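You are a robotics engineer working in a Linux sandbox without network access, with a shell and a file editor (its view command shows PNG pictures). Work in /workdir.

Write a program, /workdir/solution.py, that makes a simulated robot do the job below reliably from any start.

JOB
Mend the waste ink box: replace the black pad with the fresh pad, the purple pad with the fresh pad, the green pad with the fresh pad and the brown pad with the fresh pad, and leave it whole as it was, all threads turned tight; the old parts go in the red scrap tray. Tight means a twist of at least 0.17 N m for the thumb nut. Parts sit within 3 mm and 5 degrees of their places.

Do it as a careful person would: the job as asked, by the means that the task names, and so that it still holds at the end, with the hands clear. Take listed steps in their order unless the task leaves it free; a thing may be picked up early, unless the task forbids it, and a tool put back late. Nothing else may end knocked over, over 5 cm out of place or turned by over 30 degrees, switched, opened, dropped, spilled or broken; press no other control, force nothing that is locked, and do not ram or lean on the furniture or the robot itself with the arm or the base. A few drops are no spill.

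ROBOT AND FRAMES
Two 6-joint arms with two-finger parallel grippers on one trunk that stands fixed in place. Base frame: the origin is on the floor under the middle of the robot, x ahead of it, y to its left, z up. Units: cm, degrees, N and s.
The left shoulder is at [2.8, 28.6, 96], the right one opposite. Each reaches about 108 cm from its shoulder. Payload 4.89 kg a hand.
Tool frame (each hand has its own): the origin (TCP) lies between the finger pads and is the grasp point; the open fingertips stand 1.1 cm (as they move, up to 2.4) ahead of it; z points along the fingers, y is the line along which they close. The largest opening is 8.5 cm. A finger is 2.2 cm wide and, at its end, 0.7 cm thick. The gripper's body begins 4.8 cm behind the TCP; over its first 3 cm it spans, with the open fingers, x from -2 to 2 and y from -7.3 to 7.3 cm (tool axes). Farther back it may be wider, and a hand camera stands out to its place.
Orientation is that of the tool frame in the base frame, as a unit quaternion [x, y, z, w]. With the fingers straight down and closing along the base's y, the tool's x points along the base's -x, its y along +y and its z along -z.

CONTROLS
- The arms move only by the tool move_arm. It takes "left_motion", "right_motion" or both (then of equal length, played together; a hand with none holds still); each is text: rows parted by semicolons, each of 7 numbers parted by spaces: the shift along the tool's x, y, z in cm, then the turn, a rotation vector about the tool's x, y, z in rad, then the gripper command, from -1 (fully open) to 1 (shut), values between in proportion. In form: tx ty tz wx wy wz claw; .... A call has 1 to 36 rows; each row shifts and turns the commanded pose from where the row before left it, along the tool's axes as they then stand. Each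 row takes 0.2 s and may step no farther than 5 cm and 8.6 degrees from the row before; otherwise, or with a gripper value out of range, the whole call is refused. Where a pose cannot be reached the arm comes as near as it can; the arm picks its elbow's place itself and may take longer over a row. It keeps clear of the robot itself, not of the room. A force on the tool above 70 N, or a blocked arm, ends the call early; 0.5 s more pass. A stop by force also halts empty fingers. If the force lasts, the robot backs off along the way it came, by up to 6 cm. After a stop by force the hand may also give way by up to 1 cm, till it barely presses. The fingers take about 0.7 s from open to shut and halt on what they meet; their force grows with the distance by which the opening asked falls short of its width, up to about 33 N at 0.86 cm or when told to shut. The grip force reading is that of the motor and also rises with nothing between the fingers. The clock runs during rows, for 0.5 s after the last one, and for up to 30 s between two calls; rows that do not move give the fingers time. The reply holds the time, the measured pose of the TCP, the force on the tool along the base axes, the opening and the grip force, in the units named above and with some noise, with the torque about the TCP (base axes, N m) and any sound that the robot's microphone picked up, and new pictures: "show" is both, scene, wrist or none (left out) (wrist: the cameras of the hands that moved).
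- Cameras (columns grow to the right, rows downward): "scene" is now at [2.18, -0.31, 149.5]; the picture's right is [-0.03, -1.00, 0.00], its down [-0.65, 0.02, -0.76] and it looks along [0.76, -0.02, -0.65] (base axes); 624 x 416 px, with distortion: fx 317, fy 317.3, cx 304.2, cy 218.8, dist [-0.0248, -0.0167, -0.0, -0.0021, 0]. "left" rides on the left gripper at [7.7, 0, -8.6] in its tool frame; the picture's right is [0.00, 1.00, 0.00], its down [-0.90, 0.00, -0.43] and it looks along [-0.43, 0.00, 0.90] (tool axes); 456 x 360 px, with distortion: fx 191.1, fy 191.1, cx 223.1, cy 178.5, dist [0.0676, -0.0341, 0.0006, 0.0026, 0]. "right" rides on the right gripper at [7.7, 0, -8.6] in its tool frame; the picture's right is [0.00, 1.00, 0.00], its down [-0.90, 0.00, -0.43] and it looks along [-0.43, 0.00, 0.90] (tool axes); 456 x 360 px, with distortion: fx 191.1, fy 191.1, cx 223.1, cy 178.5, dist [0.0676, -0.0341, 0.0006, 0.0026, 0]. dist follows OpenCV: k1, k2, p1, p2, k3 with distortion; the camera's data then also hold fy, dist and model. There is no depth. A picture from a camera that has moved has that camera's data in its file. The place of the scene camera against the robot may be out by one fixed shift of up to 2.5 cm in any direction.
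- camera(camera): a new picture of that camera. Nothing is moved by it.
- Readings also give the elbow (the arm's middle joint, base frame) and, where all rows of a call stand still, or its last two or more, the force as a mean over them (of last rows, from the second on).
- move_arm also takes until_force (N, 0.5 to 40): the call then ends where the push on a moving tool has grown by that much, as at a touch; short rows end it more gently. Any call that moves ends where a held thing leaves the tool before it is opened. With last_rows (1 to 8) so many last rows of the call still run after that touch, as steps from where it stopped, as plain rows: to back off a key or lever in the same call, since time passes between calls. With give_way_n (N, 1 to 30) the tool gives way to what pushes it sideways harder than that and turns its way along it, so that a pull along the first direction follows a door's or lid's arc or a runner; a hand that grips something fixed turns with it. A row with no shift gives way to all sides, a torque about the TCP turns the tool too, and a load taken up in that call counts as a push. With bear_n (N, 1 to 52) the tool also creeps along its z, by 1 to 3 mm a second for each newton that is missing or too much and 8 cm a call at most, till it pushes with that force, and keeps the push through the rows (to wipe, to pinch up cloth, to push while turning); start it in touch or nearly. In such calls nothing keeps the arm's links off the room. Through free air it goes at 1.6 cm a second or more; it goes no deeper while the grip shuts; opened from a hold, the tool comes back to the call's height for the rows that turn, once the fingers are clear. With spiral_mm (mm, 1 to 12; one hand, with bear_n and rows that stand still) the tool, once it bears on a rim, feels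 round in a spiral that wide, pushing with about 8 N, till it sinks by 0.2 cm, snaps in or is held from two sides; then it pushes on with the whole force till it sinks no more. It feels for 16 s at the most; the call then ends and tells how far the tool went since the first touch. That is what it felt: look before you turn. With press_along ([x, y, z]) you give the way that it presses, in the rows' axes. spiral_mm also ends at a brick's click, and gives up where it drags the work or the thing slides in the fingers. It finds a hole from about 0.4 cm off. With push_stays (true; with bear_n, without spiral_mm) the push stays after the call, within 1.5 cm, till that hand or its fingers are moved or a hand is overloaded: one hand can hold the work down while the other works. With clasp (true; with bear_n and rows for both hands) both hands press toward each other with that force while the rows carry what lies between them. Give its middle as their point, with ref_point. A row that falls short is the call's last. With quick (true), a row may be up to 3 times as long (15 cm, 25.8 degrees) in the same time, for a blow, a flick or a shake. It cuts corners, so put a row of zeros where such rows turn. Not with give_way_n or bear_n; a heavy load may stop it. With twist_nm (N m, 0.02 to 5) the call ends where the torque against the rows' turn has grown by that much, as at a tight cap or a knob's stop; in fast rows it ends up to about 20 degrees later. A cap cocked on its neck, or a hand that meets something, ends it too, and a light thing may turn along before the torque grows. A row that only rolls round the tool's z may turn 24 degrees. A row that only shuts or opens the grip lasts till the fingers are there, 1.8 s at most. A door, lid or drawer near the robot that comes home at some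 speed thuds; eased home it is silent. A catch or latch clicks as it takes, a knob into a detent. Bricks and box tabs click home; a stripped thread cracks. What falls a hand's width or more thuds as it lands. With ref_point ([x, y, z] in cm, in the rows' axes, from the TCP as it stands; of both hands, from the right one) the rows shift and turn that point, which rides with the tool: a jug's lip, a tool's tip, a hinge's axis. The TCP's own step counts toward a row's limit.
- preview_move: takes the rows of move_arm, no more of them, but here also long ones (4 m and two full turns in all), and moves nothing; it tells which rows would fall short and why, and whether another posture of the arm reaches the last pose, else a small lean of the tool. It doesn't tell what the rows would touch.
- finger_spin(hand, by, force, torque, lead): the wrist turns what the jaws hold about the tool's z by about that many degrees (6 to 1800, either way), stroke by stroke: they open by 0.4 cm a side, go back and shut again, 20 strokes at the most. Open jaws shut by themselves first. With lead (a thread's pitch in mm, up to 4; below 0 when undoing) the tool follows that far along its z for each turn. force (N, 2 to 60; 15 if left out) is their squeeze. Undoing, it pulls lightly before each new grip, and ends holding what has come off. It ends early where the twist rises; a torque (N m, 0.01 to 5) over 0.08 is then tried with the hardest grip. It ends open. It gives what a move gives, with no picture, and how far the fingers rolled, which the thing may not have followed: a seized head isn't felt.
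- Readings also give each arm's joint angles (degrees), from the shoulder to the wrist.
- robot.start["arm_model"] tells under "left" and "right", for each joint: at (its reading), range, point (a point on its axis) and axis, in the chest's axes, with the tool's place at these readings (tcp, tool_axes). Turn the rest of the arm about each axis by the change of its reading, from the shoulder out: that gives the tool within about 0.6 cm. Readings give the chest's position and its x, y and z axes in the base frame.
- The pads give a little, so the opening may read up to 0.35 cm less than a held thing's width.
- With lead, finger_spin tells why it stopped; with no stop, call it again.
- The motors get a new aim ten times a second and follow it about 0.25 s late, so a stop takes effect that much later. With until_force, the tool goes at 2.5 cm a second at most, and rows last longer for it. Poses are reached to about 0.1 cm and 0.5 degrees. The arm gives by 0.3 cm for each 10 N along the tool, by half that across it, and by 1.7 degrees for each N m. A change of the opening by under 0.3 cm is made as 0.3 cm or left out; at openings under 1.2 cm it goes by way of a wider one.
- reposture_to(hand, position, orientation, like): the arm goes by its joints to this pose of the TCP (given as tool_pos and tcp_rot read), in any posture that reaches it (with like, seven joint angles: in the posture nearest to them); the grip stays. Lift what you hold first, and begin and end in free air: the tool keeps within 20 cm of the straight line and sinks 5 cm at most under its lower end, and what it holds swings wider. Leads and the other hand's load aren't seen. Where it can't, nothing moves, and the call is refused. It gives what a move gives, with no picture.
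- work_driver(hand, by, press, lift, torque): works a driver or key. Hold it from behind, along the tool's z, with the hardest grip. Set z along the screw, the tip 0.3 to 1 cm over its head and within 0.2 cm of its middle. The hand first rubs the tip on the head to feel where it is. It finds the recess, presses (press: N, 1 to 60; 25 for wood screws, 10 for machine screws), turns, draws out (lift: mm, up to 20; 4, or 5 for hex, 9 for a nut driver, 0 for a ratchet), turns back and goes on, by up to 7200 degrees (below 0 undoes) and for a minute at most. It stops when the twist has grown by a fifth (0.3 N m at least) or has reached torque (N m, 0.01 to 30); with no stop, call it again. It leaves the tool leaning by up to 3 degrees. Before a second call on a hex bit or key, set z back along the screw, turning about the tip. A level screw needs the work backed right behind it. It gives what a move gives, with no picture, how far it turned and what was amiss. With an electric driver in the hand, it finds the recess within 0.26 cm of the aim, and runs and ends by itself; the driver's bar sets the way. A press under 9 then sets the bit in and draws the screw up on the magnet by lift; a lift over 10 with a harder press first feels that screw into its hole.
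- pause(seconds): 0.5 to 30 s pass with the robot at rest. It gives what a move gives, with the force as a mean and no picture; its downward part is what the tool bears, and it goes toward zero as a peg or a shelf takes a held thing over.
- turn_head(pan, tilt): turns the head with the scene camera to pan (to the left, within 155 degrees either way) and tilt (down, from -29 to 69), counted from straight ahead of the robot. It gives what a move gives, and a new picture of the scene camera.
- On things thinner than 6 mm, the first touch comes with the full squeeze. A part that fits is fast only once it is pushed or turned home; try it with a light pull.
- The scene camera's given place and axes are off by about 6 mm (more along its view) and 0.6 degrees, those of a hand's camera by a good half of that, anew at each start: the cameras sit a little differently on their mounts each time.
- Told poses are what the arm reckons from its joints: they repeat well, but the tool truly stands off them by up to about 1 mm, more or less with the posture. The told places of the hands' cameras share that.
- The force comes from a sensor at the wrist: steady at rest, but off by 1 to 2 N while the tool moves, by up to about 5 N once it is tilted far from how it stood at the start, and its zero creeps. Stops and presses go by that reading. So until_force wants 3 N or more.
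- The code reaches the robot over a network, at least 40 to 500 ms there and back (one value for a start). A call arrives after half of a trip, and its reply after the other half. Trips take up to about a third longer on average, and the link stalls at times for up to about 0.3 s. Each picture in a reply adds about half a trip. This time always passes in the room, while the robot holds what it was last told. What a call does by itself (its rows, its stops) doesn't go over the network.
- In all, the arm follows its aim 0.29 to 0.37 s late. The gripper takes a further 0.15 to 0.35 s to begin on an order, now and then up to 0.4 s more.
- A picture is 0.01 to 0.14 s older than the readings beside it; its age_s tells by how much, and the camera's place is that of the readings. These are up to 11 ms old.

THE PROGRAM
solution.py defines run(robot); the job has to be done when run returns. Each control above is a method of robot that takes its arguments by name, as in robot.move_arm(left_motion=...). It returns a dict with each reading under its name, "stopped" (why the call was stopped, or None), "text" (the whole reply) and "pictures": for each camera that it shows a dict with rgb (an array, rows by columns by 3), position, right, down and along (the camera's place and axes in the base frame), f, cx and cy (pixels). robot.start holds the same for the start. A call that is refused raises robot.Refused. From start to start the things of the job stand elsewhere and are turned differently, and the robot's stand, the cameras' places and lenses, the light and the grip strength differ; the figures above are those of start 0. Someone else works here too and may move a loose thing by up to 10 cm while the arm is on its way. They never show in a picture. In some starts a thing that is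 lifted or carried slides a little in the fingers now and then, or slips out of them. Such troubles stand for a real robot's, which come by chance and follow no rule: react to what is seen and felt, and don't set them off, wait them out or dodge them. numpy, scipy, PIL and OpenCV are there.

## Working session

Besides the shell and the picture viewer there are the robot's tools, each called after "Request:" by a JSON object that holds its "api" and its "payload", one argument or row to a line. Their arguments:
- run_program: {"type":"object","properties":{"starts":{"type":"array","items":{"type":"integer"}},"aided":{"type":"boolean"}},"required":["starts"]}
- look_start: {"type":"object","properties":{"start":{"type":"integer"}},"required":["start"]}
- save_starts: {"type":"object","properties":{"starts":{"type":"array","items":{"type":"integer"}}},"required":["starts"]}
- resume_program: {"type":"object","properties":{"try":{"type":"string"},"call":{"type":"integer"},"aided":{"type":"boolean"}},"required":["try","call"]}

Start 0 reads:
t: 0.0
left_tool_pos: [53.51, 16.72, 107.74]
left_tcp_rot: [0.0, 1.0, 0.0, 0.0]
left_wrist_force: [0.0, 0.0, 0.0]
left_torque: [0.0, 0.0, 0.0]
left_width: 8.51
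left_grasp_force: 0.1
left_joint angles: [13.6, 4.6, 0.0, 94.8, 99.5, 90.0, 13.6]
left_elbow: [9.21, 40.53, 138.41]
right_tool_pos: [61.95, -29.18, 107.42]
right_tcp_rot: [0.001, 1.0, 0.0, 0.0]
right_wrist_force: [0.0, 0.0, 0.0]
right_torque: [0.0, 0.0, 0.0]
right_width: 8.51
right_grasp_force: 0.1
right_joint angles: [-0.6, 9.7, 0.0, 89.5, 99.2, 90.0, -0.5]
right_elbow: [13.1, -41.41, 137.9]
chest position: [0.01, -0.01, 96.0]
chest axes: [[1.0, -0.0002, 0.0], [0.0002, 1.0, 0.0], [0.0, 0.0, 1.0]]
head pan, tilt: [-1.6, 40.7]
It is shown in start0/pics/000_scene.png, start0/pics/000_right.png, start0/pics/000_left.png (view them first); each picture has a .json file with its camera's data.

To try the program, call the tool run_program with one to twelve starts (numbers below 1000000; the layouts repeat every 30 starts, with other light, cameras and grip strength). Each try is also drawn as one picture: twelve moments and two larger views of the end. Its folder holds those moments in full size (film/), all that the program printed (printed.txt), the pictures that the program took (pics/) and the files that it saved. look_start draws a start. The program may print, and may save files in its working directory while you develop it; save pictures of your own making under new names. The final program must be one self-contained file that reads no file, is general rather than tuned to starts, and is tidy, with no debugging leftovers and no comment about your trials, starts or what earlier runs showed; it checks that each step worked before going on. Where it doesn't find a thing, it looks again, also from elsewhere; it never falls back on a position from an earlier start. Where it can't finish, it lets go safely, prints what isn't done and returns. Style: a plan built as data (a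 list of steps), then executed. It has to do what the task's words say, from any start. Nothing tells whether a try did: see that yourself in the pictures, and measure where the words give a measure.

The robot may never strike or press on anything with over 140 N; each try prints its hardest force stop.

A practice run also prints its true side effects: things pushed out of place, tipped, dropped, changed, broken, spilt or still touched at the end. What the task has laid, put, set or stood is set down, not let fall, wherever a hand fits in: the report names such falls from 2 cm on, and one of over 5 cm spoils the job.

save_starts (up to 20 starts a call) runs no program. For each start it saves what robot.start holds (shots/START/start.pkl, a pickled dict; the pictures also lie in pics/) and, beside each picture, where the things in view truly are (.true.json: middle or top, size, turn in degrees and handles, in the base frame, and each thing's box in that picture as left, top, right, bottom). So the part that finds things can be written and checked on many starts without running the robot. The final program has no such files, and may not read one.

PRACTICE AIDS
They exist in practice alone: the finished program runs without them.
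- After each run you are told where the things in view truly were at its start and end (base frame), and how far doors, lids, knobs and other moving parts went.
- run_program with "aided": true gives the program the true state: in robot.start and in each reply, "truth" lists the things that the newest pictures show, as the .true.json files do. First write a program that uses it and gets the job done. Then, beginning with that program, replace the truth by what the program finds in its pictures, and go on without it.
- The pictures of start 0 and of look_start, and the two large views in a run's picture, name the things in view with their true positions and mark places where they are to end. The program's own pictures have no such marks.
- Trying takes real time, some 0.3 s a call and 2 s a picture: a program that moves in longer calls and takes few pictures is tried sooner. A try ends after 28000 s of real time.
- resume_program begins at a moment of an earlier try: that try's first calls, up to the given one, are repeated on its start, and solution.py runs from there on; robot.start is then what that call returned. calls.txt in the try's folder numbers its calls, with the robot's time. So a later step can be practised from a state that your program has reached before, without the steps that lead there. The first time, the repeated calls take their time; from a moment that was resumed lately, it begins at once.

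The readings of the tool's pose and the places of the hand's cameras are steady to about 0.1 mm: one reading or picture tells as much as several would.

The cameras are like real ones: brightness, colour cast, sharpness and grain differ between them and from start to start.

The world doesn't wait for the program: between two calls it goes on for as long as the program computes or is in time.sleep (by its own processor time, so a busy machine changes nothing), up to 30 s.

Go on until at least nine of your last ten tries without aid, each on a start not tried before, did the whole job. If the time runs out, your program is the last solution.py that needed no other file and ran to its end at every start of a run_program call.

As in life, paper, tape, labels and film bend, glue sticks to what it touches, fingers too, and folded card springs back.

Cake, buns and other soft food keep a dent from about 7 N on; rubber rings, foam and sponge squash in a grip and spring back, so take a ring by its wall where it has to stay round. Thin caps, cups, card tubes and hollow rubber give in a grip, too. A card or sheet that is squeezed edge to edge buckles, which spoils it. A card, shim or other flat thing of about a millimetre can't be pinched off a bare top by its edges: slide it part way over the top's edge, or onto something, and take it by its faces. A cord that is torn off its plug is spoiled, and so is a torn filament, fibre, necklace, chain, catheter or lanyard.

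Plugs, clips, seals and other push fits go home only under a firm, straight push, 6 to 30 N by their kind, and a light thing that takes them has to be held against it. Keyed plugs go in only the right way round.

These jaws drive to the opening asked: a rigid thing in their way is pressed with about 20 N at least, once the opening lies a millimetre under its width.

```bash
cd /workdir; ls -laR . | head -50; cat start0/pics/*.json; nproc; free -g; python3 -c "import cv2, scipy, numpy; print(cv2.__version__, scipy.__version__, numpy.__version__)"; pip list 2>/dev/null
```

```text
.:
total 16
drwxr-xr-x  4 agent agent 4096 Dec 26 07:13 .
drwxr-xr-x 22 root  root  4096 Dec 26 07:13 ..
drwxr-xr-x  2 agent agent 4096 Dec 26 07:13 pics
drwxr-xr-x  3 agent agent 4096 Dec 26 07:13 start0

./pics:
total 8
drwxr-xr-x 2 agent agent 4096 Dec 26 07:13 .
drwxr-xr-x 4 agent agent 4096 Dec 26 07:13 ..

./start0:
total 12
drwxr-xr-x 3 agent agent 4096 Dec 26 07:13 .
drwxr-xr-x 4 agent agent 4096 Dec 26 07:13 ..
drwxr-xr-x 2 agent agent 4096 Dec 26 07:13 pics

./start0/pics:
total 784
drwxr-xr-x 2 agent agent   4096 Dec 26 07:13 .
drwxr-xr-x 3 agent agent   4096 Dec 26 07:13 ..
-rw-r--r-- 1 agent agent    269 Jan  1  1970 000_left.json
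-rw-r--r-- 1 agent agent 193716 Jan  1  1970 000_left.png
-rw-r--r-- 1 agent agent    272 Jan  1  1970 000_right.json
-rw-r--r-- 1 agent agent 197130 Jan  1  1970 000_right.png
-rw-r--r-- 1 agent agent    273 Jan  1  1970 000_scene.json
-rw-r--r-- 1 agent agent 383270 Jan  1  1970 000_scene.png
{"position": [45.87, 16.76, 116.36], "right": [0.0, 1.0, -0.0008], "down": [0.9025, 0.0004, 0.4308], "along": [0.4308, -0.0007, -0.9025], "f": 191.1, "cx": 223.1, "cy": 178.5, "fy": 191.1, "dist": [0.0676, -0.0341, 0.0006, 0.0026, 0], "model": "radial", "age_s": 0.102}{"position": [54.33, -29.15, 116.02], "right": [0.002, 1.0, 0.0003], "down": [0.9028, -0.0019, 0.4301], "along": [0.4301, -0.0006, -0.9028], "f": 191.1, "cx": 223.1, "cy": 178.5, "fy": 191.1, "dist": [0.0676, -0.0341, 0.0006, 0.0026, 0], "model": "radial", "age_s": 0.111}{"position": [2.18, -0.31, 149.5], "right": [-0.0288, -0.9996, 0.0], "down": [-0.6524, 0.0188, -0.7576], "along": [0.7573, -0.0218, -0.6527], "f": 317.0, "cx": 304.2, "cy": 218.8, "fy": 317.3, "dist": [-0.0248, -0.0167, -0.0, -0.0021, 0], "model": "radial", "age_s": 0.103}2
               total        used        free      shared  buff/cache   available
Mem:               3           0           3           0           0           3
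Swap:              0           0           0
4.12.0 1.16.1 2.3.5
```

View /workdir/start0/pics/000_scene.png

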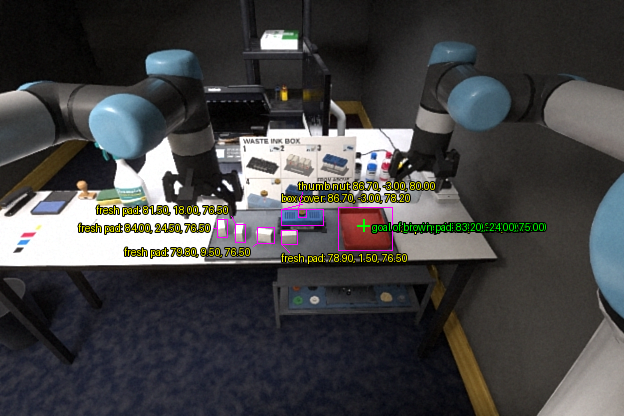

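View /workdir/start0/pics/000_right.png

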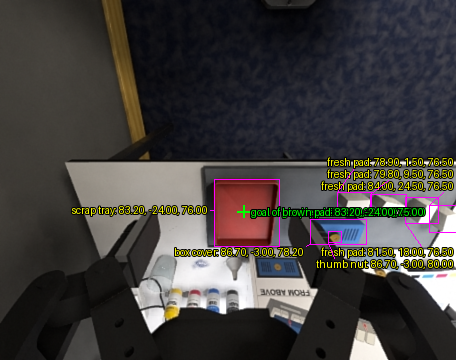

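View /workdir/start0/pics/000_left.png

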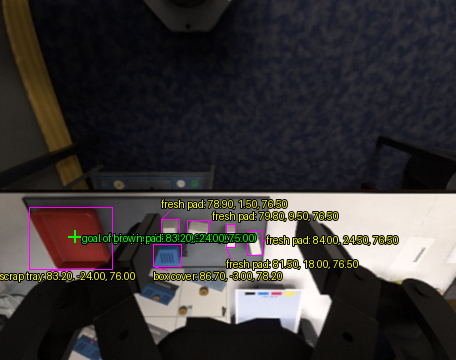

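Request:
{"api": "save_starts", "payload": {
  "starts": [0,1,2,3,4,5,6,7,8,9,10,11,12,13,14,15,16,17,18,19]
}}

```text
shots/0: start.pkl, pics/000_scene.true.json, pics/000_right.true.json, pics/000_left.true.json
shots/1: start.pkl, pics/000_scene.true.json, pics/000_right.true.json, pics/000_left.true.json
shots/2: start.pkl, pics/000_scene.true.json, pics/000_right.true.json, pics/000_left.true.json
shots/3: start.pkl, pics/000_scene.true.json, pics/000_right.true.json, pics/000_left.true.json
shots/4: start.pkl, pics/000_scene.true.json, pics/000_right.true.json, pics/000_left.true.json
shots/5: start.pkl, pics/000_scene.true.json, pics/000_right.true.json, pics/000_left.true.json
shots/6: start.pkl, pics/000_scene.true.json, pics/000_right.true.json, pics/000_left.true.json
shots/7: start.pkl, pics/000_scene.true.json, pics/000_right.true.json, pics/000_left.true.json
shots/8: start.pkl, pics/000_scene.true.json, pics/000_right.true.json, pics/000_left.true.json
shots/9: start.pkl, pics/000_scene.true.json, pics/000_right.true.json, pics/000_left.true.json
shots/10: start.pkl, pics/000_scene.true.json, pics/000_right.true.json, pics/000_left.true.json
shots/11: start.pkl, pics/000_scene.true.json, pics/000_right.true.json, pics/000_left.true.json
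shots/12: start.pkl, pics/000_scene.true.json, pics/000_right.true.json, pics/000_left.true.json
shots/13: start.pkl, pics/000_scene.true.json, pics/000_right.true.json, pics/000_left.true.json
shots/14: start.pkl, pics/000_scene.true.json, pics/000_right.true.json, pics/000_left.true.json
shots/15: start.pkl, pics/000_scene.true.json, pics/000_right.true.json, pics/000_left.true.json
shots/16: start.pkl, pics/000_scene.true.json, pics/000_right.true.json, pics/000_left.true.json
shots/17: start.pkl, pics/000_scene.true.json, pics/000_right.true.json, pics/000_left.true.json
shots/18: start.pkl, pics/000_scene.true.json, pics/000_right.true.json, pics/000_left.true.json
shots/19: start.pkl, pics/000_scene.true.json, pics/000_right.true.json, pics/000_left.true.json
```

Request:
{"api": "look_start", "payload": {
  "start": 1
}}

```text
t: 0.0
left_tool_pos: [55.0, 10.76, 105.96]
left_tcp_rot: [0.0, 1.0, 0.0, 0.0]
left_wrist_force: [0.0, 0.0, 0.0]
left_torque: [0.0, 0.0, 0.0]
left_width: 8.52
left_grasp_force: 0.0
left_joint angles: [19.2, 11.0, 0.0, 90.1, 101.1, 90.0, 19.2]
left_elbow: [13.38, 38.69, 137.72]
right_tool_pos: [47.66, -29.47, 108.79]
right_tcp_rot: [0.0, 1.0, 0.0, 0.0]
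right_wrist_force: [0.0, 0.0, 0.0]
right_torque: [0.0, 0.0, 0.0]
right_width: 8.52
right_grasp_force: 0.0
right_joint angles: [-1.2, -10.2, 0.0, 107.3, 97.2, 90.0, -1.2]
right_elbow: [-1.49, -41.1, 137.79]
chest position: [0.01, 0.02, 96.0]
chest axes: [[1.0, 0.0, 0.0], [0.0, 1.0, 0.0], [0.0, 0.0, 1.0]]
head pan, tilt: [-15.2, 45.4]
pictures: runs/002_start1/pics/000_scene.png, runs/002_start1/pics/000_right.png, runs/002_start1/pics/000_left.png
```

```bash
cd /workdir; cat shots/0/pics/000_scene.true.json; echo; cat shots/1/pics/000_scene.true.json; echo; python3 -c "
import pickle
s=pickle.load(open('shots/0/start.pkl','rb'))
for k,v in s.items():
    if k=='pictures':
        for c,p in v.items(): print(c,{a:(b if a!='rgb' else b.shape) for a,b in p.items()})
    else: print(repr(k),v)
"
```

```text
{"time_s": 0.0, "things": [{"name": "fresh pad", "centre": [84.0, 24.5, 76.5], "size": [2.5, 5.0, 3.8], "yaw": -76.0, "tilt": 0, "foot_top_z": [74.6, 78.4], "box": [217, 219, 227, 237]}, {"name": "fresh pad", "centre": [79.8, 9.5, 76.5], "size": [2.5, 5.0, 3.8], "yaw": -15.0, "tilt": 0, "foot_top_z": [74.6, 78.4], "box": [257, 227, 274, 243]}, {"name": "fresh pad", "centre": [81.5, 18.0, 76.5], "size": [2.5, 5.0, 3.8], "yaw": 90.0, "tilt": 0, "foot_top_z": [74.6, 78.4], "box": [235, 224, 245, 242]}, {"name": "fresh pad", "centre": [78.9, 1.5, 76.5], "size": [2.5, 5.0, 3.8], "yaw": 2.0, "tilt": 0, "foot_top_z": [74.6, 78.4], "box": [281, 230, 297, 244]}, {"name": "box cover", "centre": [86.7, -3.0, 78.2], "size": [14.0, 5.8, 2.1], "yaw": -90.0, "tilt": 0, "foot_top_z": [77.2, 79.3], "box": [281, 209, 323, 225]}, {"name": "thumb nut", "centre": [86.7, -3.0, 80.0], "size": [2.4, 2.4, 1.4], "yaw": -90.0, "tilt": 0, "foot_top_z": [79.3, 80.7], "box": [298, 209, 306, 217]}, {"name":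 "red scrap tray", "top": [83.2, -24.0, 75.0], "size": [14.0, 18.0], "yaw": -90.0}, {"name": "scrap tray", "centre": [83.2, -24.0, 76.0], "size": [15.0, 19.0, 2.8], "yaw": -90.0, "tilt": 0, "foot_top_z": [74.6, 77.4], "box": [338, 207, 392, 250]}]}
{"time_s": 0.0, "things": [{"name": "fresh pad", "centre": [74.1, 8.6, 76.5], "size": [2.5, 5.0, 3.8], "yaw": -159.0, "tilt": 0, "foot_top_z": [74.6, 78.4], "box": [199, 212, 220, 231]}, {"name": "fresh pad", "centre": [76.9, -0.3, 76.5], "size": [2.5, 5.0, 3.8], "yaw": 63.0, "tilt": 0, "foot_top_z": [74.6, 78.4], "box": [231, 201, 245, 221]}, {"name": "fresh pad", "centre": [83.9, -0.6, 76.5], "size": [2.5, 5.0, 3.8], "yaw": 67.0, "tilt": 0, "foot_top_z": [74.6, 78.4], "box": [230, 186, 243, 204]}, {"name": "fresh pad", "centre": [70.4, -16.1, 76.5], "size": [2.5, 5.0, 3.8], "yaw": 65.0, "tilt": 0, "foot_top_z": [74.6, 78.4], "box": [286, 205, 298, 225]}, {"name": "box cover", "centre": [81.7, -13.0, 78.2], "size": [14.0, 5.8, 2.1], "yaw": -90.0, "tilt": 0, "foot_top_z": [77.2, 79.3], "box": [252, 179, 298, 202]}, {"name": "thumb nut", "centre": [81.7, -13.0, 80.0], "size": [2.4, 2.4, 1.4], "yaw": -90.0, "tilt": 0, "foot_top_z": [79.3, 80.7], "box": [270, 182, 278, 189]}, {"name": "red scrap tray", "top": [78.2, -34.0, 75.0], "size": [14.0, 18.0], "yaw": -90.0}]}
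'stopped' None
'text' t: 0.0
left_tool_pos: [53.51, 16.72, 107.74]
left_tcp_rot: [0.0, 1.0, 0.0, 0.0]
left_wrist_force: [0.0, 0.0, 0.0]
left_torque: [0.0, 0.0, 0.0]
left_width: 8.51
left_grasp_force: 0.1
left_joint angles: [13.6, 4.6, 0.0, 94.8, 99.5, 90.0, 13.6]
left_elbow: [9.21, 40.53, 138.41]
right_tool_pos: [61.95, -29.18, 107.42]
right_tcp_rot: [0.001, 1.0, 0.0, 0.0]
right_wrist_force: [0.0, 0.0, 0.0]
right_torque: [0.0, 0.0, 0.0]
right_width: 8.51
right_grasp_force: 0.1
right_joint angles: [-0.6, 9.7, 0.0, 89.5, 99.2, 90.0, -0.5]
right_elbow: [13.1, -41.41, 137.9]
chest position: [0.01, -0.01, 96.0]
chest axes: [[1.0, -0.0002, 0.0], [0.0002, 1.0, 0.0], [0.0, 0.0, 1.0]]
head pan, tilt: [-1.6, 40.7]
't' 0.0
'left_tool_pos' [53.51, 16.72, 107.74]
'left_tcp_rot' [0.0, 1.0, 0.0, 0.0]
'left_wrist_force' [0.0, 0.0, 0.0]
'left_torque' [0.0, 0.0, 0.0]
'left_width' 8.51
'left_grasp_force' 0.1
'left_joint angles' [13.6, 4.6, 0.0, 94.8, 99.5, 90.0, 13.6]
'left_elbow' [9.21, 40.53, 138.41]
'right_tool_pos' [61.95, -29.18, 107.42]
'right_tcp_rot' [0.001, 1.0, 0.0, 0.0]
'right_wrist_force' [0.0, 0.0, 0.0]
'right_torque' [0.0, 0.0, 0.0]
'right_width' 8.51
'right_grasp_force' 0.1
'right_joint angles' [-0.6, 9.7, 0.0, 89.5, 99.2, 90.0, -0.5]
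'right_elbow' [13.1, -41.41, 137.9]
'chest position' [0.01, -0.01, 96.0]
'chest axes' [[1.0, -0.0002, 0.0], [0.0002, 1.0, 0.0], [0.0, 0.0, 1.0]]
'head pan, tilt' [-1.6, 40.7]
scene {'position': array([  2.18,  -0.31, 149.5 ]), 'right': array([-0.0288, -0.9996,  0.    ]), 'down': array([-0.6524,  0.0188, -0.7576]), 'along': array([ 0.7573, -0.0218, -0.6527]), 'f': 317.0, 'cx': 304.2, 'cy': 218.8, 'fy': 317.3, 'dist': array([-0.0248, -0.0167, -0.    , -0.0021,  0.    ]), 'model': 'radial', 'age_s': 0.103, 'rgb': (416, 624, 3)}
right {'position': array([ 54.33, -29.15, 116.02]), 'right': array([2.e-03, 1.e+00, 3.e-04]), 'down': array([ 0.9028, -0.0019,  0.4301]), 'along': array([ 4.301e-01, -6.000e-04, -9.028e-01]), 'f': 191.1, 'cx': 223.1, 'cy': 178.5, 'fy': 191.1, 'dist': array([ 0.0676, -0.0341,  0.0006,  0.0026,  0.    ]), 'model': 'radial', 'age_s': 0.111, 'rgb': (360, 456, 3)}
left {'position': array([ 45.87,  16.76, 116.36]), 'right': array([ 0.e+00,  1.e+00, -8.e-04]), 'down': array([9.025e-01, 4.000e-04, 4.308e-01]), 'along': array([ 4.308e-01, -7.000e-04, -9.025e-01]), 'f': 191.1, 'cx': 223.1, 'cy': 178.5, 'fy': 191.1, 'dist': array([ 0.0676, -0.0341,  0.0006,  0.0026,  0.    ]), 'model': 'radial', 'age_s': 0.102, 'rgb': (360, 456, 3)}
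'arm_model' {'left': {'at': [13.57, 4.63, 0.0, 94.81, 99.47, 89.96, 13.58], 'range': [[-170.0, 170.0], [-95.0, 112.0], [0.0, 0.0], [2.0, 164.0], [-66.0, 273.0], [-170.0, 170.0], [-175.0, 175.0]], 'point': [[6.0, 42.0, 0.0], [2.76, 28.59, 0.0], [2.76, 28.59, 0.0], [9.17, 40.51, 42.36], [46.76, 31.44, 35.93], [43.78, 19.1, 35.93], [53.51, 16.74, 25.94]], 'axis': [[0.0, 0.0, -1.0], [0.2346, 0.9721, 0.0], [0.0, 0.0, 0.0], [0.2346, 0.9721, 0.0], [-0.2346, -0.9721, 0.0], [0.9721, -0.2346, 0.0006], [-0.0005, 0.0008, 1.0]], 'slides': [False, False, False, False, False, False, False], 'tcp': [53.51, 16.73, 11.74], 'tool_axes': [[-1.0, -0.0001, -0.0005], [-0.0001, 1.0, -0.0008], [0.0005, -0.0008, -1.0]]}, 'right': {'at': [-0.61, 9.66, 0.0, 89.55, 99.2, 90.0, -0.51], 'range': [[-170.0, 170.0], [-95.0, 112.0], [0.0, 0.0], [2.0, 164.0], [-66.0, 273.0], [-170.0, 170.0], [-175.0, 175.0]], 'point': [[6.0, -42.0, 0.0], [6.15, -28.2, 0.0], [6.15, -28.2, 0.0], [13.14, -41.38, 41.9], [51.83, -41.79, 35.62], [51.97, -29.09, 35.62], [61.97, -29.2, 25.62]], 'axis': [[0.0, 0.0, 1.0], [0.0107, 0.9999, 0.0], [0.0, 0.0, 0.0], [0.0107, 0.9999, 0.0], [-0.0107, -0.9999, 0.0], [-0.9999, 0.0107, 0.0002], [-0.0002, 0.0001, -1.0]], 'slides': [False, False, False, False, False, False, False], 'tcp': [61.96, -29.2, 11.41], 'tool_axes': [[-1.0, 0.0018, 0.0002], [0.0018, 1.0, 0.0001], [-0.0002, 0.0001, -1.0]]}}
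```

View /workdir/runs/002_start1/pics/000_scene.png

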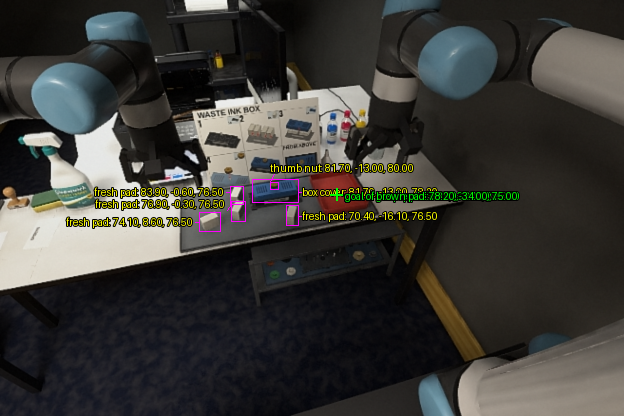

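Request:
{"api": "save_starts", "payload": {
  "starts": [20,21,22,23,24,25,26,27,28,29]
}}

```text
shots/20: start.pkl, pics/000_scene.true.json, pics/000_right.true.json, pics/000_left.true.json
shots/21: start.pkl, pics/000_scene.true.json, pics/000_right.true.json, pics/000_left.true.json
shots/22: start.pkl, pics/000_scene.true.json, pics/000_right.true.json, pics/000_left.true.json
shots/23: start.pkl, pics/000_scene.true.json, pics/000_right.true.json, pics/000_left.true.json
shots/24: start.pkl, pics/000_scene.true.json, pics/000_right.true.json, pics/000_left.true.json
shots/25: start.pkl, pics/000_scene.true.json, pics/000_right.true.json, pics/000_left.true.json
shots/26: start.pkl, pics/000_scene.true.json, pics/000_right.true.json, pics/000_left.true.json
shots/27: start.pkl, pics/000_scene.true.json, pics/000_right.true.json, pics/000_left.true.json
shots/28: start.pkl, pics/000_scene.true.json, pics/000_right.true.json, pics/000_left.true.json
shots/29: start.pkl, pics/000_scene.true.json, pics/000_right.true.json, pics/000_left.true.json
```

```bash
cd /workdir; python3 -c "
import json,pickle
for s in range(30):
    th={}
    for c in ['scene','left','right']:
        for t in json.load(open(f'shots/{s}/pics/000_{c}.true.json'))['things']:
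            th[(t['name'],tuple(t.get('centre',t.get('top'))))]=t
    st=pickle.load(open(f'shots/{s}/start.pkl','rb'))
    print(s,'L',st['left_tool_pos'],'R',st['right_tool_pos'],st['head pan, tilt'],st['chest position'])
    for k,t in sorted(th.items()):
        print('    ',k[0],k[1],t['size'],t['yaw'])
"
```

```text
0 L [53.51, 16.72, 107.74] R [61.95, -29.18, 107.42] [-1.6, 40.7] [0.01, -0.01, 96.0]
     box cover (86.7, -3.0, 78.2) [14.0, 5.8, 2.1] -90.0
     fresh pad (78.9, 1.5, 76.5) [2.5, 5.0, 3.8] 2.0
     fresh pad (79.8, 9.5, 76.5) [2.5, 5.0, 3.8] -15.0
     fresh pad (81.5, 18.0, 76.5) [2.5, 5.0, 3.8] 90.0
     fresh pad (84.0, 24.5, 76.5) [2.5, 5.0, 3.8] -76.0
     red scrap tray (83.2, -24.0, 75.0) [14.0, 18.0] -90.0
     scrap tray (83.2, -24.0, 76.0) [15.0, 19.0, 2.8] -90.0
     thumb nut (86.7, -3.0, 80.0) [2.4, 2.4, 1.4] -90.0
1 L [55.0, 10.76, 105.96] R [47.66, -29.47, 108.79] [-15.2, 45.4] [0.01, 0.02, 96.0]
     box cover (81.7, -13.0, 78.2) [14.0, 5.8, 2.1] -90.0
     fresh pad (70.4, -16.1, 76.5) [2.5, 5.0, 3.8] 65.0
     fresh pad (74.1, 8.6, 76.5) [2.5, 5.0, 3.8] -159.0
     fresh pad (76.9, -0.3, 76.5) [2.5, 5.0, 3.8] 63.0
     fresh pad (83.9, -0.6, 76.5) [2.5, 5.0, 3.8] 67.0
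     red scrap tray (78.2, -34.0, 75.0) [14.0, 18.0] -90.0
     thumb nut (81.7, -13.0, 80.0) [2.4, 2.4, 1.4] -90.0
2 L [62.45, 35.67, 101.31] R [61.66, -18.34, 102.04] [4.0, 41.7] [0.01, -0.0, 96.0]
     box cover (86.7, 2.0, 78.2) [14.0, 5.8, 2.1] -90.0
     fresh pad (77.6, 4.7, 76.5) [2.5, 5.0, 3.8] -168.0
     fresh pad (77.6, 26.5, 76.5) [2.5, 5.0, 3.8] 84.0
     fresh pad (89.7, 29.3, 76.5) [2.5, 5.0, 3.8] -23.0
     fresh pad (90.8, 15.9, 76.5) [2.5, 5.0, 3.8] 89.0
     grey job board (83.2, 2.0, 74.7) [62.0, 25.0, 1.5] -90.0
     red scrap tray (83.2, -19.0, 75.0) [14.0, 18.0] -90.0
     scrap tray (83.2, -19.0, 76.0) [15.0, 19.0, 2.8] -90.0
     thumb nut (86.7, 2.0, 80.0) [2.4, 2.4, 1.4] -90.0
     waste ink box (86.7, 2.0, 77.6) [16.0, 7.4, 6.1] -90.0
3 L [71.94, 32.47, 100.19] R [50.91, -23.5, 105.34] [-0.4, 45.2] [-0.0, 0.0, 95.99]
     box cover (81.7, -8.0, 78.2) [14.0, 5.8, 2.1] -90.0Traceback (most recent call last):
  File "<string>", line 11, in <module>
    print('    ',k[0],k[1],t['size'],t['yaw'])
                           ~^^^^^^^^
KeyError: 'size'
```

```bash
cd /workdir; mkdir -p tmp; python3 -c "
import json,pickle,cv2,numpy as np
ims=[]
for s in range(30):
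    st=pickle.load(open(f'shots/{s}/start.pkl','rb'))
    im=st['pictures']['scene']['rgb'][:,:,::-1].copy()
    cv2.putText(im,str(s),(5,25),0,0.9,(0,255,255),2)
    ims.append(im)
for k in range(0,30,9):
    l=ims[k:k+9]
    while len(l)<9: l.append(np.zeros_like(ims[0]))
    cv2.imwrite(f'tmp/m{k//9}.png',np.vstack([np.hstack(l[i:i+3]) for i in (0,3,6)]))
"
```

```text
(no output)
```

```bash
cd /workdir; python3 -c "
import json,pickle
for s in range(30):
    th={}
    for c in ['scene','left','right']:
        for t in json.load(open(f'shots/{s}/pics/000_{c}.true.json'))['things']:
            th[(t['name'],tuple(t.get('centre',t.get('top',[0]))))]=t
    st=pickle.load(open(f'shots/{s}/start.pkl','rb'))
    print(s,'L',st['left_tool_pos'],'R',st['right_tool_pos'],st['head pan, tilt'])
    print('    pads',[(k[1][0],k[1][1],t['yaw']) for k,t in th.items() if k[0]=='fresh pad'])
    print('    ',[(k[0],k[1],t.get('yaw')) for k,t in sorted(th.items()) if k[0] in ('box cover','red scrap tray')], [t for k,t in th.items() if k[0] not in ('box cover','red scrap tray','fresh pad','thumb nut','scrap tray','waste ink box','grey job board')])
"
```

```text
0 L [53.51, 16.72, 107.74] R [61.95, -29.18, 107.42] [-1.6, 40.7]
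    pads [(84.0, 24.5, -76.0), (79.8, 9.5, -15.0), (81.5, 18.0, 90.0), (78.9, 1.5, 2.0)]
     [('box cover', (86.7, -3.0, 78.2), -90.0), ('red scrap tray', (83.2, -24.0, 75.0), -90.0)] []
1 L [55.0, 10.76, 105.96] R [47.66, -29.47, 108.79] [-15.2, 45.4]
    pads [(74.1, 8.6, -159.0), (76.9, -0.3, 63.0), (83.9, -0.6, 67.0), (70.4, -16.1, 65.0)]
     [('box cover', (81.7, -13.0, 78.2), -90.0), ('red scrap tray', (78.2, -34.0, 75.0), -90.0)] []
2 L [62.45, 35.67, 101.31] R [61.66, -18.34, 102.04] [4.0, 41.7]
    pads [(89.7, 29.3, -23.0), (77.6, 26.5, 84.0), (77.6, 4.7, -168.0), (90.8, 15.9, 89.0)]
     [('box cover', (86.7, 2.0, 78.2), -90.0), ('red scrap tray', (83.2, -19.0, 75.0), -90.0)] []
3 L [71.94, 32.47, 100.19] R [50.91, -23.5, 105.34] [-0.4, 45.2]
    pads [(84.6, 19.3, 13.0), (80.3, 11.3, -38.0), (70.3, 18.3, -68.0), (74.2, -12.6, 14.0)]
     [('box cover', (81.7, -8.0, 78.2), -90.0), ('red scrap tray', (78.2, -29.0, 75.0), -90.0)] [{'name': 'spray bottle trigger', 'centre': [95.5, 58.6, 96.5], 'handles': [[95.5, 59.3, 96.0]], 'moves': 'turns', 'axis': [-1.0, 0.0, 0.0], 'pivot': [95.5, 58.2, 98.8], 'now': -0.0, 'shut_open': [0.0, 20.0]}, {'name': 'spray bottle', 'centre': [95.5, 55.0, 87.5], 'size': [11.1, 5.8, 27.0], 'yaw': -90.0, 'tilt': 0, 'foot_top_z': [74.0, 101.0], 'box': [467, 276, 472, 288]}, {'name': 'stop key', 'centre': [111.3, 20.0, 85.8], 'handles': [[111.2, 20.0, 85.9]], 'moves': 'slides', 'axis': [0.54, 0.0, -0.84], 'now': -0.0, 'shut_open': [0.0, 0.1]}, {'name': 'control panel', 'centre': [112.8, 25.5, 86.1], 'handles': [[109.6, 25.5, 84.1]], 'moves': 'turns', 'axis': [0.0, 1.0, 0.0], 'pivot': [115.8, 25.5, 87.7], 'now': 57.0, 'shut_open': [0.0, 72.0]}, {'name': 'start key', 'centre': [111.3, 16.8, 85.8], 'handles': [[111.2, 16.8, 85.9]], 'moves':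 'slides', 'axis': [0.54, 0.0, -0.84], 'now': -0.0, 'shut_open': [0.0, 0.1]}]
4 L [54.88, 11.38, 103.66] R [56.01, -32.38, 98.96] [-11.3, 46.5]
    pads [(65.1, 13.5, -127.0), (65.7, -7.8, -120.0), (72.4, 9.6, 17.0), (77.6, 1.4, 164.0)]
     [('box cover', (76.7, -13.0, 78.2), -90.0), ('red scrap tray', (73.2, -34.0, 75.0), -90.0)] [{'name': 'waste ink box leaflet', 'centre': [91.5, -12.2, 87.2], 'size': [40.0, 11.5, 26.5], 'yaw': -90.0, 'tilt': 0, 'foot_top_z': [74.0, 100.5], 'box': [223, 260, 402, 378]}, {'name': 'funnel', 'centre': [92.5, -36.5, 76.9], 'size': [5.8, 5.0, 5.8], 'yaw': -70.0, 'tilt': 0, 'foot_top_z': [74.0, 79.8], 'box': [196, 269, 218, 301]}]
5 L [53.41, 16.96, 108.26] R [62.5, -24.62, 103.1] [-7.7, 43.4]
    pads [(88.9, 14.5, 140.0), (73.6, 7.8, 164.0), (75.0, -3.7, -119.0), (82.6, 16.2, -168.0)]
     [('box cover', (86.7, -3.0, 78.2), -90.0), ('red scrap tray', (83.2, -24.0, 75.0), -90.0)] []
6 L [63.45, 18.07, 106.21] R [55.84, -25.84, 100.14] [0.3, 43.3]
    pads [(75.3, 8.5, -121.0), (74.2, -2.3, -123.0), (85.7, 9.7, 15.0), (85.0, 17.7, -15.0)]
     [('box cover', (86.7, -3.0, 78.2), -90.0), ('red scrap tray', (83.2, -24.0, 75.0), -90.0)] []
7 L [62.4, 32.28, 99.4] R [64.29, -33.11, 105.58] [-3.6, 47.4]
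    pads [(69.5, 0.8, -154.0), (81.1, 28.7, -87.0), (65.3, 13.6, 74.0), (66.3, 24.3, -107.0)]
     [('box cover', (76.7, 2.0, 78.2), -90.0), ('red scrap tray', (73.2, -19.0, 75.0), -90.0)] [{'name': 'waste ink beaker', 'centre': [92.0, -41.5, 77.8], 'size': [6.8, 6.6, 7.5], 'yaw': -90.0, 'tilt': 0, 'foot_top_z': [74.0, 81.5], 'box': [174, 224, 205, 266]}, {'name': 'funnel', 'centre': [92.5, -21.5, 76.9], 'size': [5.8, 5.0, 5.8], 'yaw': -70.0, 'tilt': 0, 'foot_top_z': [74.0, 79.8], 'box': [258, 226, 280, 253]}, {'name': 'waste ink box leaflet', 'centre': [91.5, 2.8, 87.2], 'size': [40.0, 11.5, 26.5], 'yaw': -90.0, 'tilt': 0, 'foot_top_z': [74.0, 100.5], 'box': [282, 215, 475, 369]}]
8 L [52.46, 19.7, 100.87] R [54.87, -26.24, 99.95] [-3.1, 44.1]
    pads [(83.0, 24.6, -138.0), (82.1, 11.2, 67.0), (74.7, 21.6, 47.0), (82.6, 16.8, -81.0)]
     [('box cover', (81.7, -3.0, 78.2), -90.0), ('red scrap tray', (78.2, -24.0, 75.0), -90.0)] []
9 L [60.1, 27.56, 104.58] R [53.08, -17.94, 108.19] [-10.4, 29.8]
    pads [(77.1, 1.9, 76.0), (90.5, 29.9, 74.0), (81.7, 20.2, -166.0), (89.3, 16.3, -40.0)]
     [('box cover', (86.7, 2.0, 78.2), -90.0), ('red scrap tray', (83.2, -19.0, 75.0), -90.0)] []
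10 L [57.26, 24.89, 101.12] R [56.55, -33.0, 104.39] [-1.4, 42.3]
    pads [(87.7, 9.0, 20.0), (73.7, -6.7, 26.0), (74.1, 1.5, -142.0), (74.4, 15.6, 6.0)]
     [('box cover', (86.7, -8.0, 78.2), -90.0), ('red scrap tray', (83.2, -29.0, 75.0), -90.0)] []
11 L [61.67, 23.18, 100.02] R [56.53, -33.26, 102.43] [-7.5, 46.4]
    pads [(70.4, -5.8, -61.0), (77.3, 20.9, 16.0), (68.5, 20.5, -151.0), (86.4, 23.2, -87.0)]
     [('box cover', (81.7, -3.0, 78.2), -90.0), ('red scrap tray', (78.2, -24.0, 75.0), -90.0)] []
12 L [64.03, 31.98, 106.31] R [61.58, -12.8, 100.47] [4.9, 45.2]
    pads [(68.8, 18.8, 98.0), (80.4, 26.0, -163.0), (76.4, 34.1, 18.0), (67.1, 28.2, 87.0)]
     [('box cover', (76.7, 7.0, 78.2), -90.0), ('red scrap tray', (73.2, -14.0, 75.0), -90.0)] [{'name': 'waste ink box leaflet', 'centre': [91.5, 7.8, 87.2], 'size': [40.0, 11.5, 26.5], 'yaw': -90.0, 'tilt': 0, 'foot_top_z': [74.0, 100.5], 'box': [227, 238, 448, 378]}, {'name': 'funnel', 'centre': [92.5, -16.5, 76.9], 'size': [5.8, 5.0, 5.8], 'yaw': -70.0, 'tilt': 0, 'foot_top_z': [74.0, 79.8], 'box': [199, 249, 221, 279]}]
13 L [59.73, 20.39, 102.29] R [55.9, -25.74, 106.45] [-9.5, 43.1]
    pads [(82.2, 7.9, -162.0), (87.4, 15.8, 86.0), (72.8, 17.1, -8.0), (79.3, -5.0, -1.0)]
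     [('box cover', (86.7, -8.0, 78.2), -90.0), ('red scrap tray', (83.2, -29.0, 75.0), -90.0)] []
14 L [64.02, 36.93, 108.71] R [63.57, -22.96, 106.05] [3.8, 45.2]
    pads [(64.4, 6.9, 25.0), (80.6, 20.6, 29.0), (69.4, 32.9, 171.0), (68.3, 16.5, -133.0)]
     [('box cover', (76.7, 7.0, 78.2), -90.0), ('red scrap tray', (73.2, -14.0, 75.0), -90.0)] [{'name': 'funnel', 'centre': [92.5, -16.5, 76.9], 'size': [5.8, 5.0, 5.8], 'yaw': -70.0, 'tilt': 0, 'foot_top_z': [74.0, 79.8], 'box': [236, 228, 258, 254]}, {'name': 'waste ink beaker', 'centre': [92.0, -36.5, 77.8], 'size': [6.8, 6.6, 7.5], 'yaw': -90.0, 'tilt': 0, 'foot_top_z': [74.0, 81.5], 'box': [151, 226, 185, 267]}]
15 L [61.68, 14.61, 108.21] R [66.73, -30.2, 104.44] [-1.0, 44.6]
    pads [(73.5, 1.1, 109.0), (69.4, 18.3, -56.0), (76.3, 19.9, 176.0), (74.2, 6.2, 89.0)]
     [('box cover', (81.7, -8.0, 78.2), -90.0), ('red scrap tray', (78.2, -29.0, 75.0), -90.0)] [{'name': 'funnel', 'centre': [97.5, -31.5, 76.9], 'size': [5.8, 5.0, 5.8], 'yaw': -70.0, 'tilt': 0, 'foot_top_z': [74.0, 79.8], 'box': [209, 237, 231, 265]}, {'name': 'waste ink box leaflet', 'centre': [96.5, -7.2, 87.2], 'size': [40.0, 11.5, 26.5], 'yaw': -90.0, 'tilt': 0, 'foot_top_z': [74.0, 100.5], 'box': [236, 226, 474, 378]}]
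16 L [53.71, 16.07, 102.54] R [56.43, -37.94, 99.15] [-13.4, 44.6]
    pads [(75.9, -2.1, 90.0), (91.6, 2.4, -16.0), (87.5, 13.7, -74.0), (75.8, 9.2, -82.0)]
     [('box cover', (86.7, -13.0, 78.2), -90.0), ('red scrap tray', (83.2, -34.0, 75.0), -90.0)] []
17 L [54.87, 23.4, 101.9] R [63.58, -21.75, 98.72] [-5.1, 45.8]
    pads [(71.3, 18.4, -152.0), (82.0, 14.5, -114.0), (86.9, 24.3, 176.0), (76.5, 21.1, 169.0)]
     [('box cover', (81.7, 2.0, 78.2), -90.0), ('red scrap tray', (78.2, -19.0, 75.0), -90.0)] [{'name': 'funnel', 'centre': [97.5, -21.5, 76.9], 'size': [5.8, 5.0, 5.8], 'yaw': -70.0, 'tilt': 0, 'foot_top_z': [74.0, 79.8], 'box': [210, 264, 234, 297]}, {'name': 'waste ink box leaflet', 'centre': [96.5, 2.8, 87.2], 'size': [40.0, 11.5, 26.5], 'yaw': -90.0, 'tilt': 0, 'foot_top_z': [74.0, 100.5], 'box': [239, 255, 473, 378]}, {'name': 'waste ink beaker', 'centre': [97.0, -41.5, 77.8], 'size': [6.8, 6.6, 7.5], 'yaw': -90.0, 'tilt': 0, 'foot_top_z': [74.0, 81.5], 'box': [111, 263, 153, 313]}]
18 L [67.36, 31.78, 102.76] R [54.64, -12.5, 105.69] [9.1, 47.0]
    pads [(75.7, 27.6, -83.0), (64.5, 24.6, 100.0), (69.4, 34.9, -110.0), (68.0, 7.2, 44.0)]
     [('box cover', (76.7, 7.0, 78.2), -90.0), ('red scrap tray', (73.2, -14.0, 75.0), -90.0)] [{'name': 'waste ink box leaflet', 'centre': [91.5, 7.8, 87.2], 'size': [40.0, 11.5, 26.5], 'yaw': -90.0, 'tilt': 0, 'foot_top_z': [74.0, 100.5], 'box': [222, 245, 429, 378]}, {'name': 'start key', 'centre': [106.3, 31.8, 85.8], 'handles': [[106.2, 31.8, 85.9]], 'moves': 'slides', 'axis': [0.54, 0.0, -0.84], 'now': -0.0, 'shut_open': [0.0, 0.1]}, {'name': 'stop key', 'centre': [106.3, 35.0, 85.8], 'handles': [[106.2, 35.0, 85.9]], 'moves': 'slides', 'axis': [0.54, 0.0, -0.84], 'now': -0.0, 'shut_open': [0.0, 0.1]}, {'name': 'feed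 key', 'centre': [107.5, 31.0, 86.6], 'handles': [[107.4, 31.0, 86.7]], 'moves': 'slides', 'axis': [0.54, 0.0, -0.84], 'now': -0.0, 'shut_open': [0.0, 0.1]}, {'name': 'ink key', 'centre': [107.5, 32.6, 86.6], 'handles': [[107.4, 32.6, 86.7]], 'moves': 'slides', 'axis': [0.54, 0.0, -0.84], 'now': -0.0, 'shut_open': [0.0, 0.1]}, {'name': 'scan key', 'centre': [106.5, 44.6, 85.9], 'handles': [[106.4, 44.6, 86.0]], 'moves': 'slides', 'axis': [0.54, 0.0, -0.84], 'now': -0.0, 'shut_open': [0.0, 0.1]}]
19 L [56.63, 31.24, 107.99] R [52.85, -18.64, 106.38] [6.9, 44.4]
    pads [(68.7, 28.5, 39.0), (85.7, 19.0, -115.0), (76.3, 29.9, 136.0), (73.5, 7.7, 14.0)]
     [('box cover', (81.7, 2.0, 78.2), -90.0), ('red scrap tray', (78.2, -19.0, 75.0), -90.0)] []
20 L [60.35, 34.27, 103.02] R [57.94, -20.29, 100.73] [3.9, 44.8]
    pads [(82.2, 22.8, 45.0), (71.7, 23.6, -60.0), (71.7, 0.1, -68.0), (71.8, 9.4, 6.0)]
     [('box cover', (81.7, 2.0, 78.2), -90.0), ('red scrap tray', (78.2, -19.0, 75.0), -90.0)] []
21 L [54.24, 14.29, 106.37] R [60.72, -32.45, 100.15] [-0.4, 45.4]
    pads [(75.3, 17.0, -69.0), (72.1, 10.5, -154.0), (64.2, 15.2, 31.0), (65.4, -2.3, -128.0)]
     [('box cover', (76.7, -8.0, 78.2), -90.0), ('red scrap tray', (73.2, -29.0, 75.0), -90.0)] [{'name': 'funnel', 'centre': [92.5, -31.5, 76.9], 'size': [5.8, 5.0, 5.8], 'yaw': -70.0, 'tilt': 0, 'foot_top_z': [74.0, 79.8], 'box': [215, 253, 238, 284]}, {'name': 'waste ink box leaflet', 'centre': [91.5, -7.2, 87.2], 'size': [40.0, 11.5, 26.5], 'yaw': -90.0, 'tilt': 0, 'foot_top_z': [74.0, 100.5], 'box': [243, 243, 474, 378]}, {'name': 'waste ink beaker', 'centre': [92.0, -51.5, 77.8], 'size': [6.8, 6.6, 7.5], 'yaw': -90.0, 'tilt': 0, 'foot_top_z': [74.0, 81.5], 'box': [122, 252, 159, 300]}]
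22 L [71.66, 34.39, 100.72] R [53.94, -15.24, 107.18] [-1.2, 44.2]
    pads [(83.1, 14.1, -76.0), (71.2, 9.5, 6.0), (73.3, 28.2, -109.0), (75.5, 21.9, 155.0)]
     [('box cover', (81.7, 2.0, 78.2), -90.0), ('red scrap tray', (78.2, -19.0, 75.0), -90.0)] [{'name': 'spray bottle trigger', 'centre': [95.5, 68.6, 96.5], 'handles': [[95.5, 69.3, 96.0]], 'moves': 'turns', 'axis': [-1.0, 0.0, 0.0], 'pivot': [95.5, 68.2, 98.8], 'now': -0.0, 'shut_open': [0.0, 20.0]}, {'name': 'spray bottle', 'centre': [95.5, 65.0, 87.5], 'size': [11.1, 5.8, 27.0], 'yaw': -90.0, 'tilt': 0, 'foot_top_z': [74.0, 101.0]}, {'name': 'waste ink box leaflet', 'centre': [96.5, 2.8, 87.2], 'size': [40.0, 11.5, 26.5], 'yaw': -90.0, 'tilt': 0, 'foot_top_z': [74.0, 100.5], 'box': [214, 256, 398, 378]}, {'name': 'control panel', 'centre': [112.8, 35.5, 86.1], 'handles': [[109.6, 35.5, 84.1]], 'moves': 'turns', 'axis': [0.0, 1.0, 0.0], 'pivot': [115.8, 35.5, 87.7], 'now': 57.0, 'shut_open': [0.0, 72.0]}]
23 L [61.61, 28.19, 106.5] R [60.3, -15.4, 108.16] [1.4, 42.1]
    pads [(91.7, 29.2, -129.0), (78.8, 10.3, -179.0), (85.0, 22.7, -69.0), (83.5, 17.0, 56.0)]
     [('box cover', (86.7, 2.0, 78.2), -90.0), ('red scrap tray', (83.2, -19.0, 75.0), -90.0)] []
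24 L [63.13, 24.83, 103.94] R [66.69, -35.92, 107.45] [-21.7, 43.5]
    pads [(77.5, 12.2, 44.0), (88.3, 5.7, -113.0), (74.1, 3.0, -81.0), (75.3, 20.7, -99.0)]
     [('box cover', (86.7, -8.0, 78.2), -90.0), ('red scrap tray', (83.2, -29.0, 75.0), -90.0)] []
25 L [52.45, 19.77, 108.54] R [60.06, -25.18, 100.58] [-0.9, 42.6]
    pads [(80.2, 26.0, 97.0), (88.6, 9.5, -15.0), (87.2, 19.0, 112.0), (73.5, 13.7, -1.0)]
     [('box cover', (86.7, -3.0, 78.2), -90.0), ('red scrap tray', (83.2, -24.0, 75.0), -90.0)] []
26 L [54.26, 14.09, 106.31] R [57.01, -29.78, 99.48] [-3.7, 45.9]
    pads [(77.2, 14.8, -56.0), (68.2, -16.4, -129.0), (80.3, 4.2, 92.0), (69.8, -5.3, 4.0)]
     [('box cover', (76.7, -8.0, 78.2), -90.0), ('red scrap tray', (73.2, -29.0, 75.0), -90.0)] [{'name': 'funnel', 'centre': [92.5, -31.5, 76.9], 'size': [5.8, 5.0, 5.8], 'yaw': -70.0, 'tilt': 0, 'foot_top_z': [74.0, 79.8], 'box': [204, 266, 226, 297]}, {'name': 'waste ink box leaflet', 'centre': [91.5, -7.2, 87.2], 'size': [40.0, 11.5, 26.5], 'yaw': -90.0, 'tilt': 0, 'foot_top_z': [74.0, 100.5], 'box': [231, 256, 436, 378]}]
27 L [52.09, 20.75, 108.49] R [65.35, -17.7, 106.2] [4.4, 42.6]
    pads [(77.4, 29.1, -167.0), (76.6, 13.9, -65.0), (90.1, 19.4, -97.0), (90.8, 13.8, -69.0)]
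     [('box cover', (86.7, 2.0, 78.2), -90.0), ('red scrap tray', (83.2, -19.0, 75.0), -90.0)] []
28 L [65.63, 37.62, 107.08] R [64.21, -21.62, 103.0] [0.6, 42.3]
    pads [(85.4, 24.2, 176.0), (79.0, 10.7, -76.0), (77.6, 2.1, 176.0), (75.2, 21.6, 92.0)]
     [('box cover', (86.7, 2.0, 78.2), -90.0), ('red scrap tray', (83.2, -19.0, 75.0), -90.0)] []
29 L [56.37, 29.72, 106.4] R [63.0, -30.18, 108.12] [-3.1, 43.5]
    pads [(86.5, 23.7, 24.0), (79.9, 19.0, 148.0), (71.9, 12.2, -167.0), (74.3, 24.4, -13.0)]
     [('box cover', (81.7, 2.0, 78.2), -90.0), ('red scrap tray', (78.2, -19.0, 75.0), -90.0)] []
```

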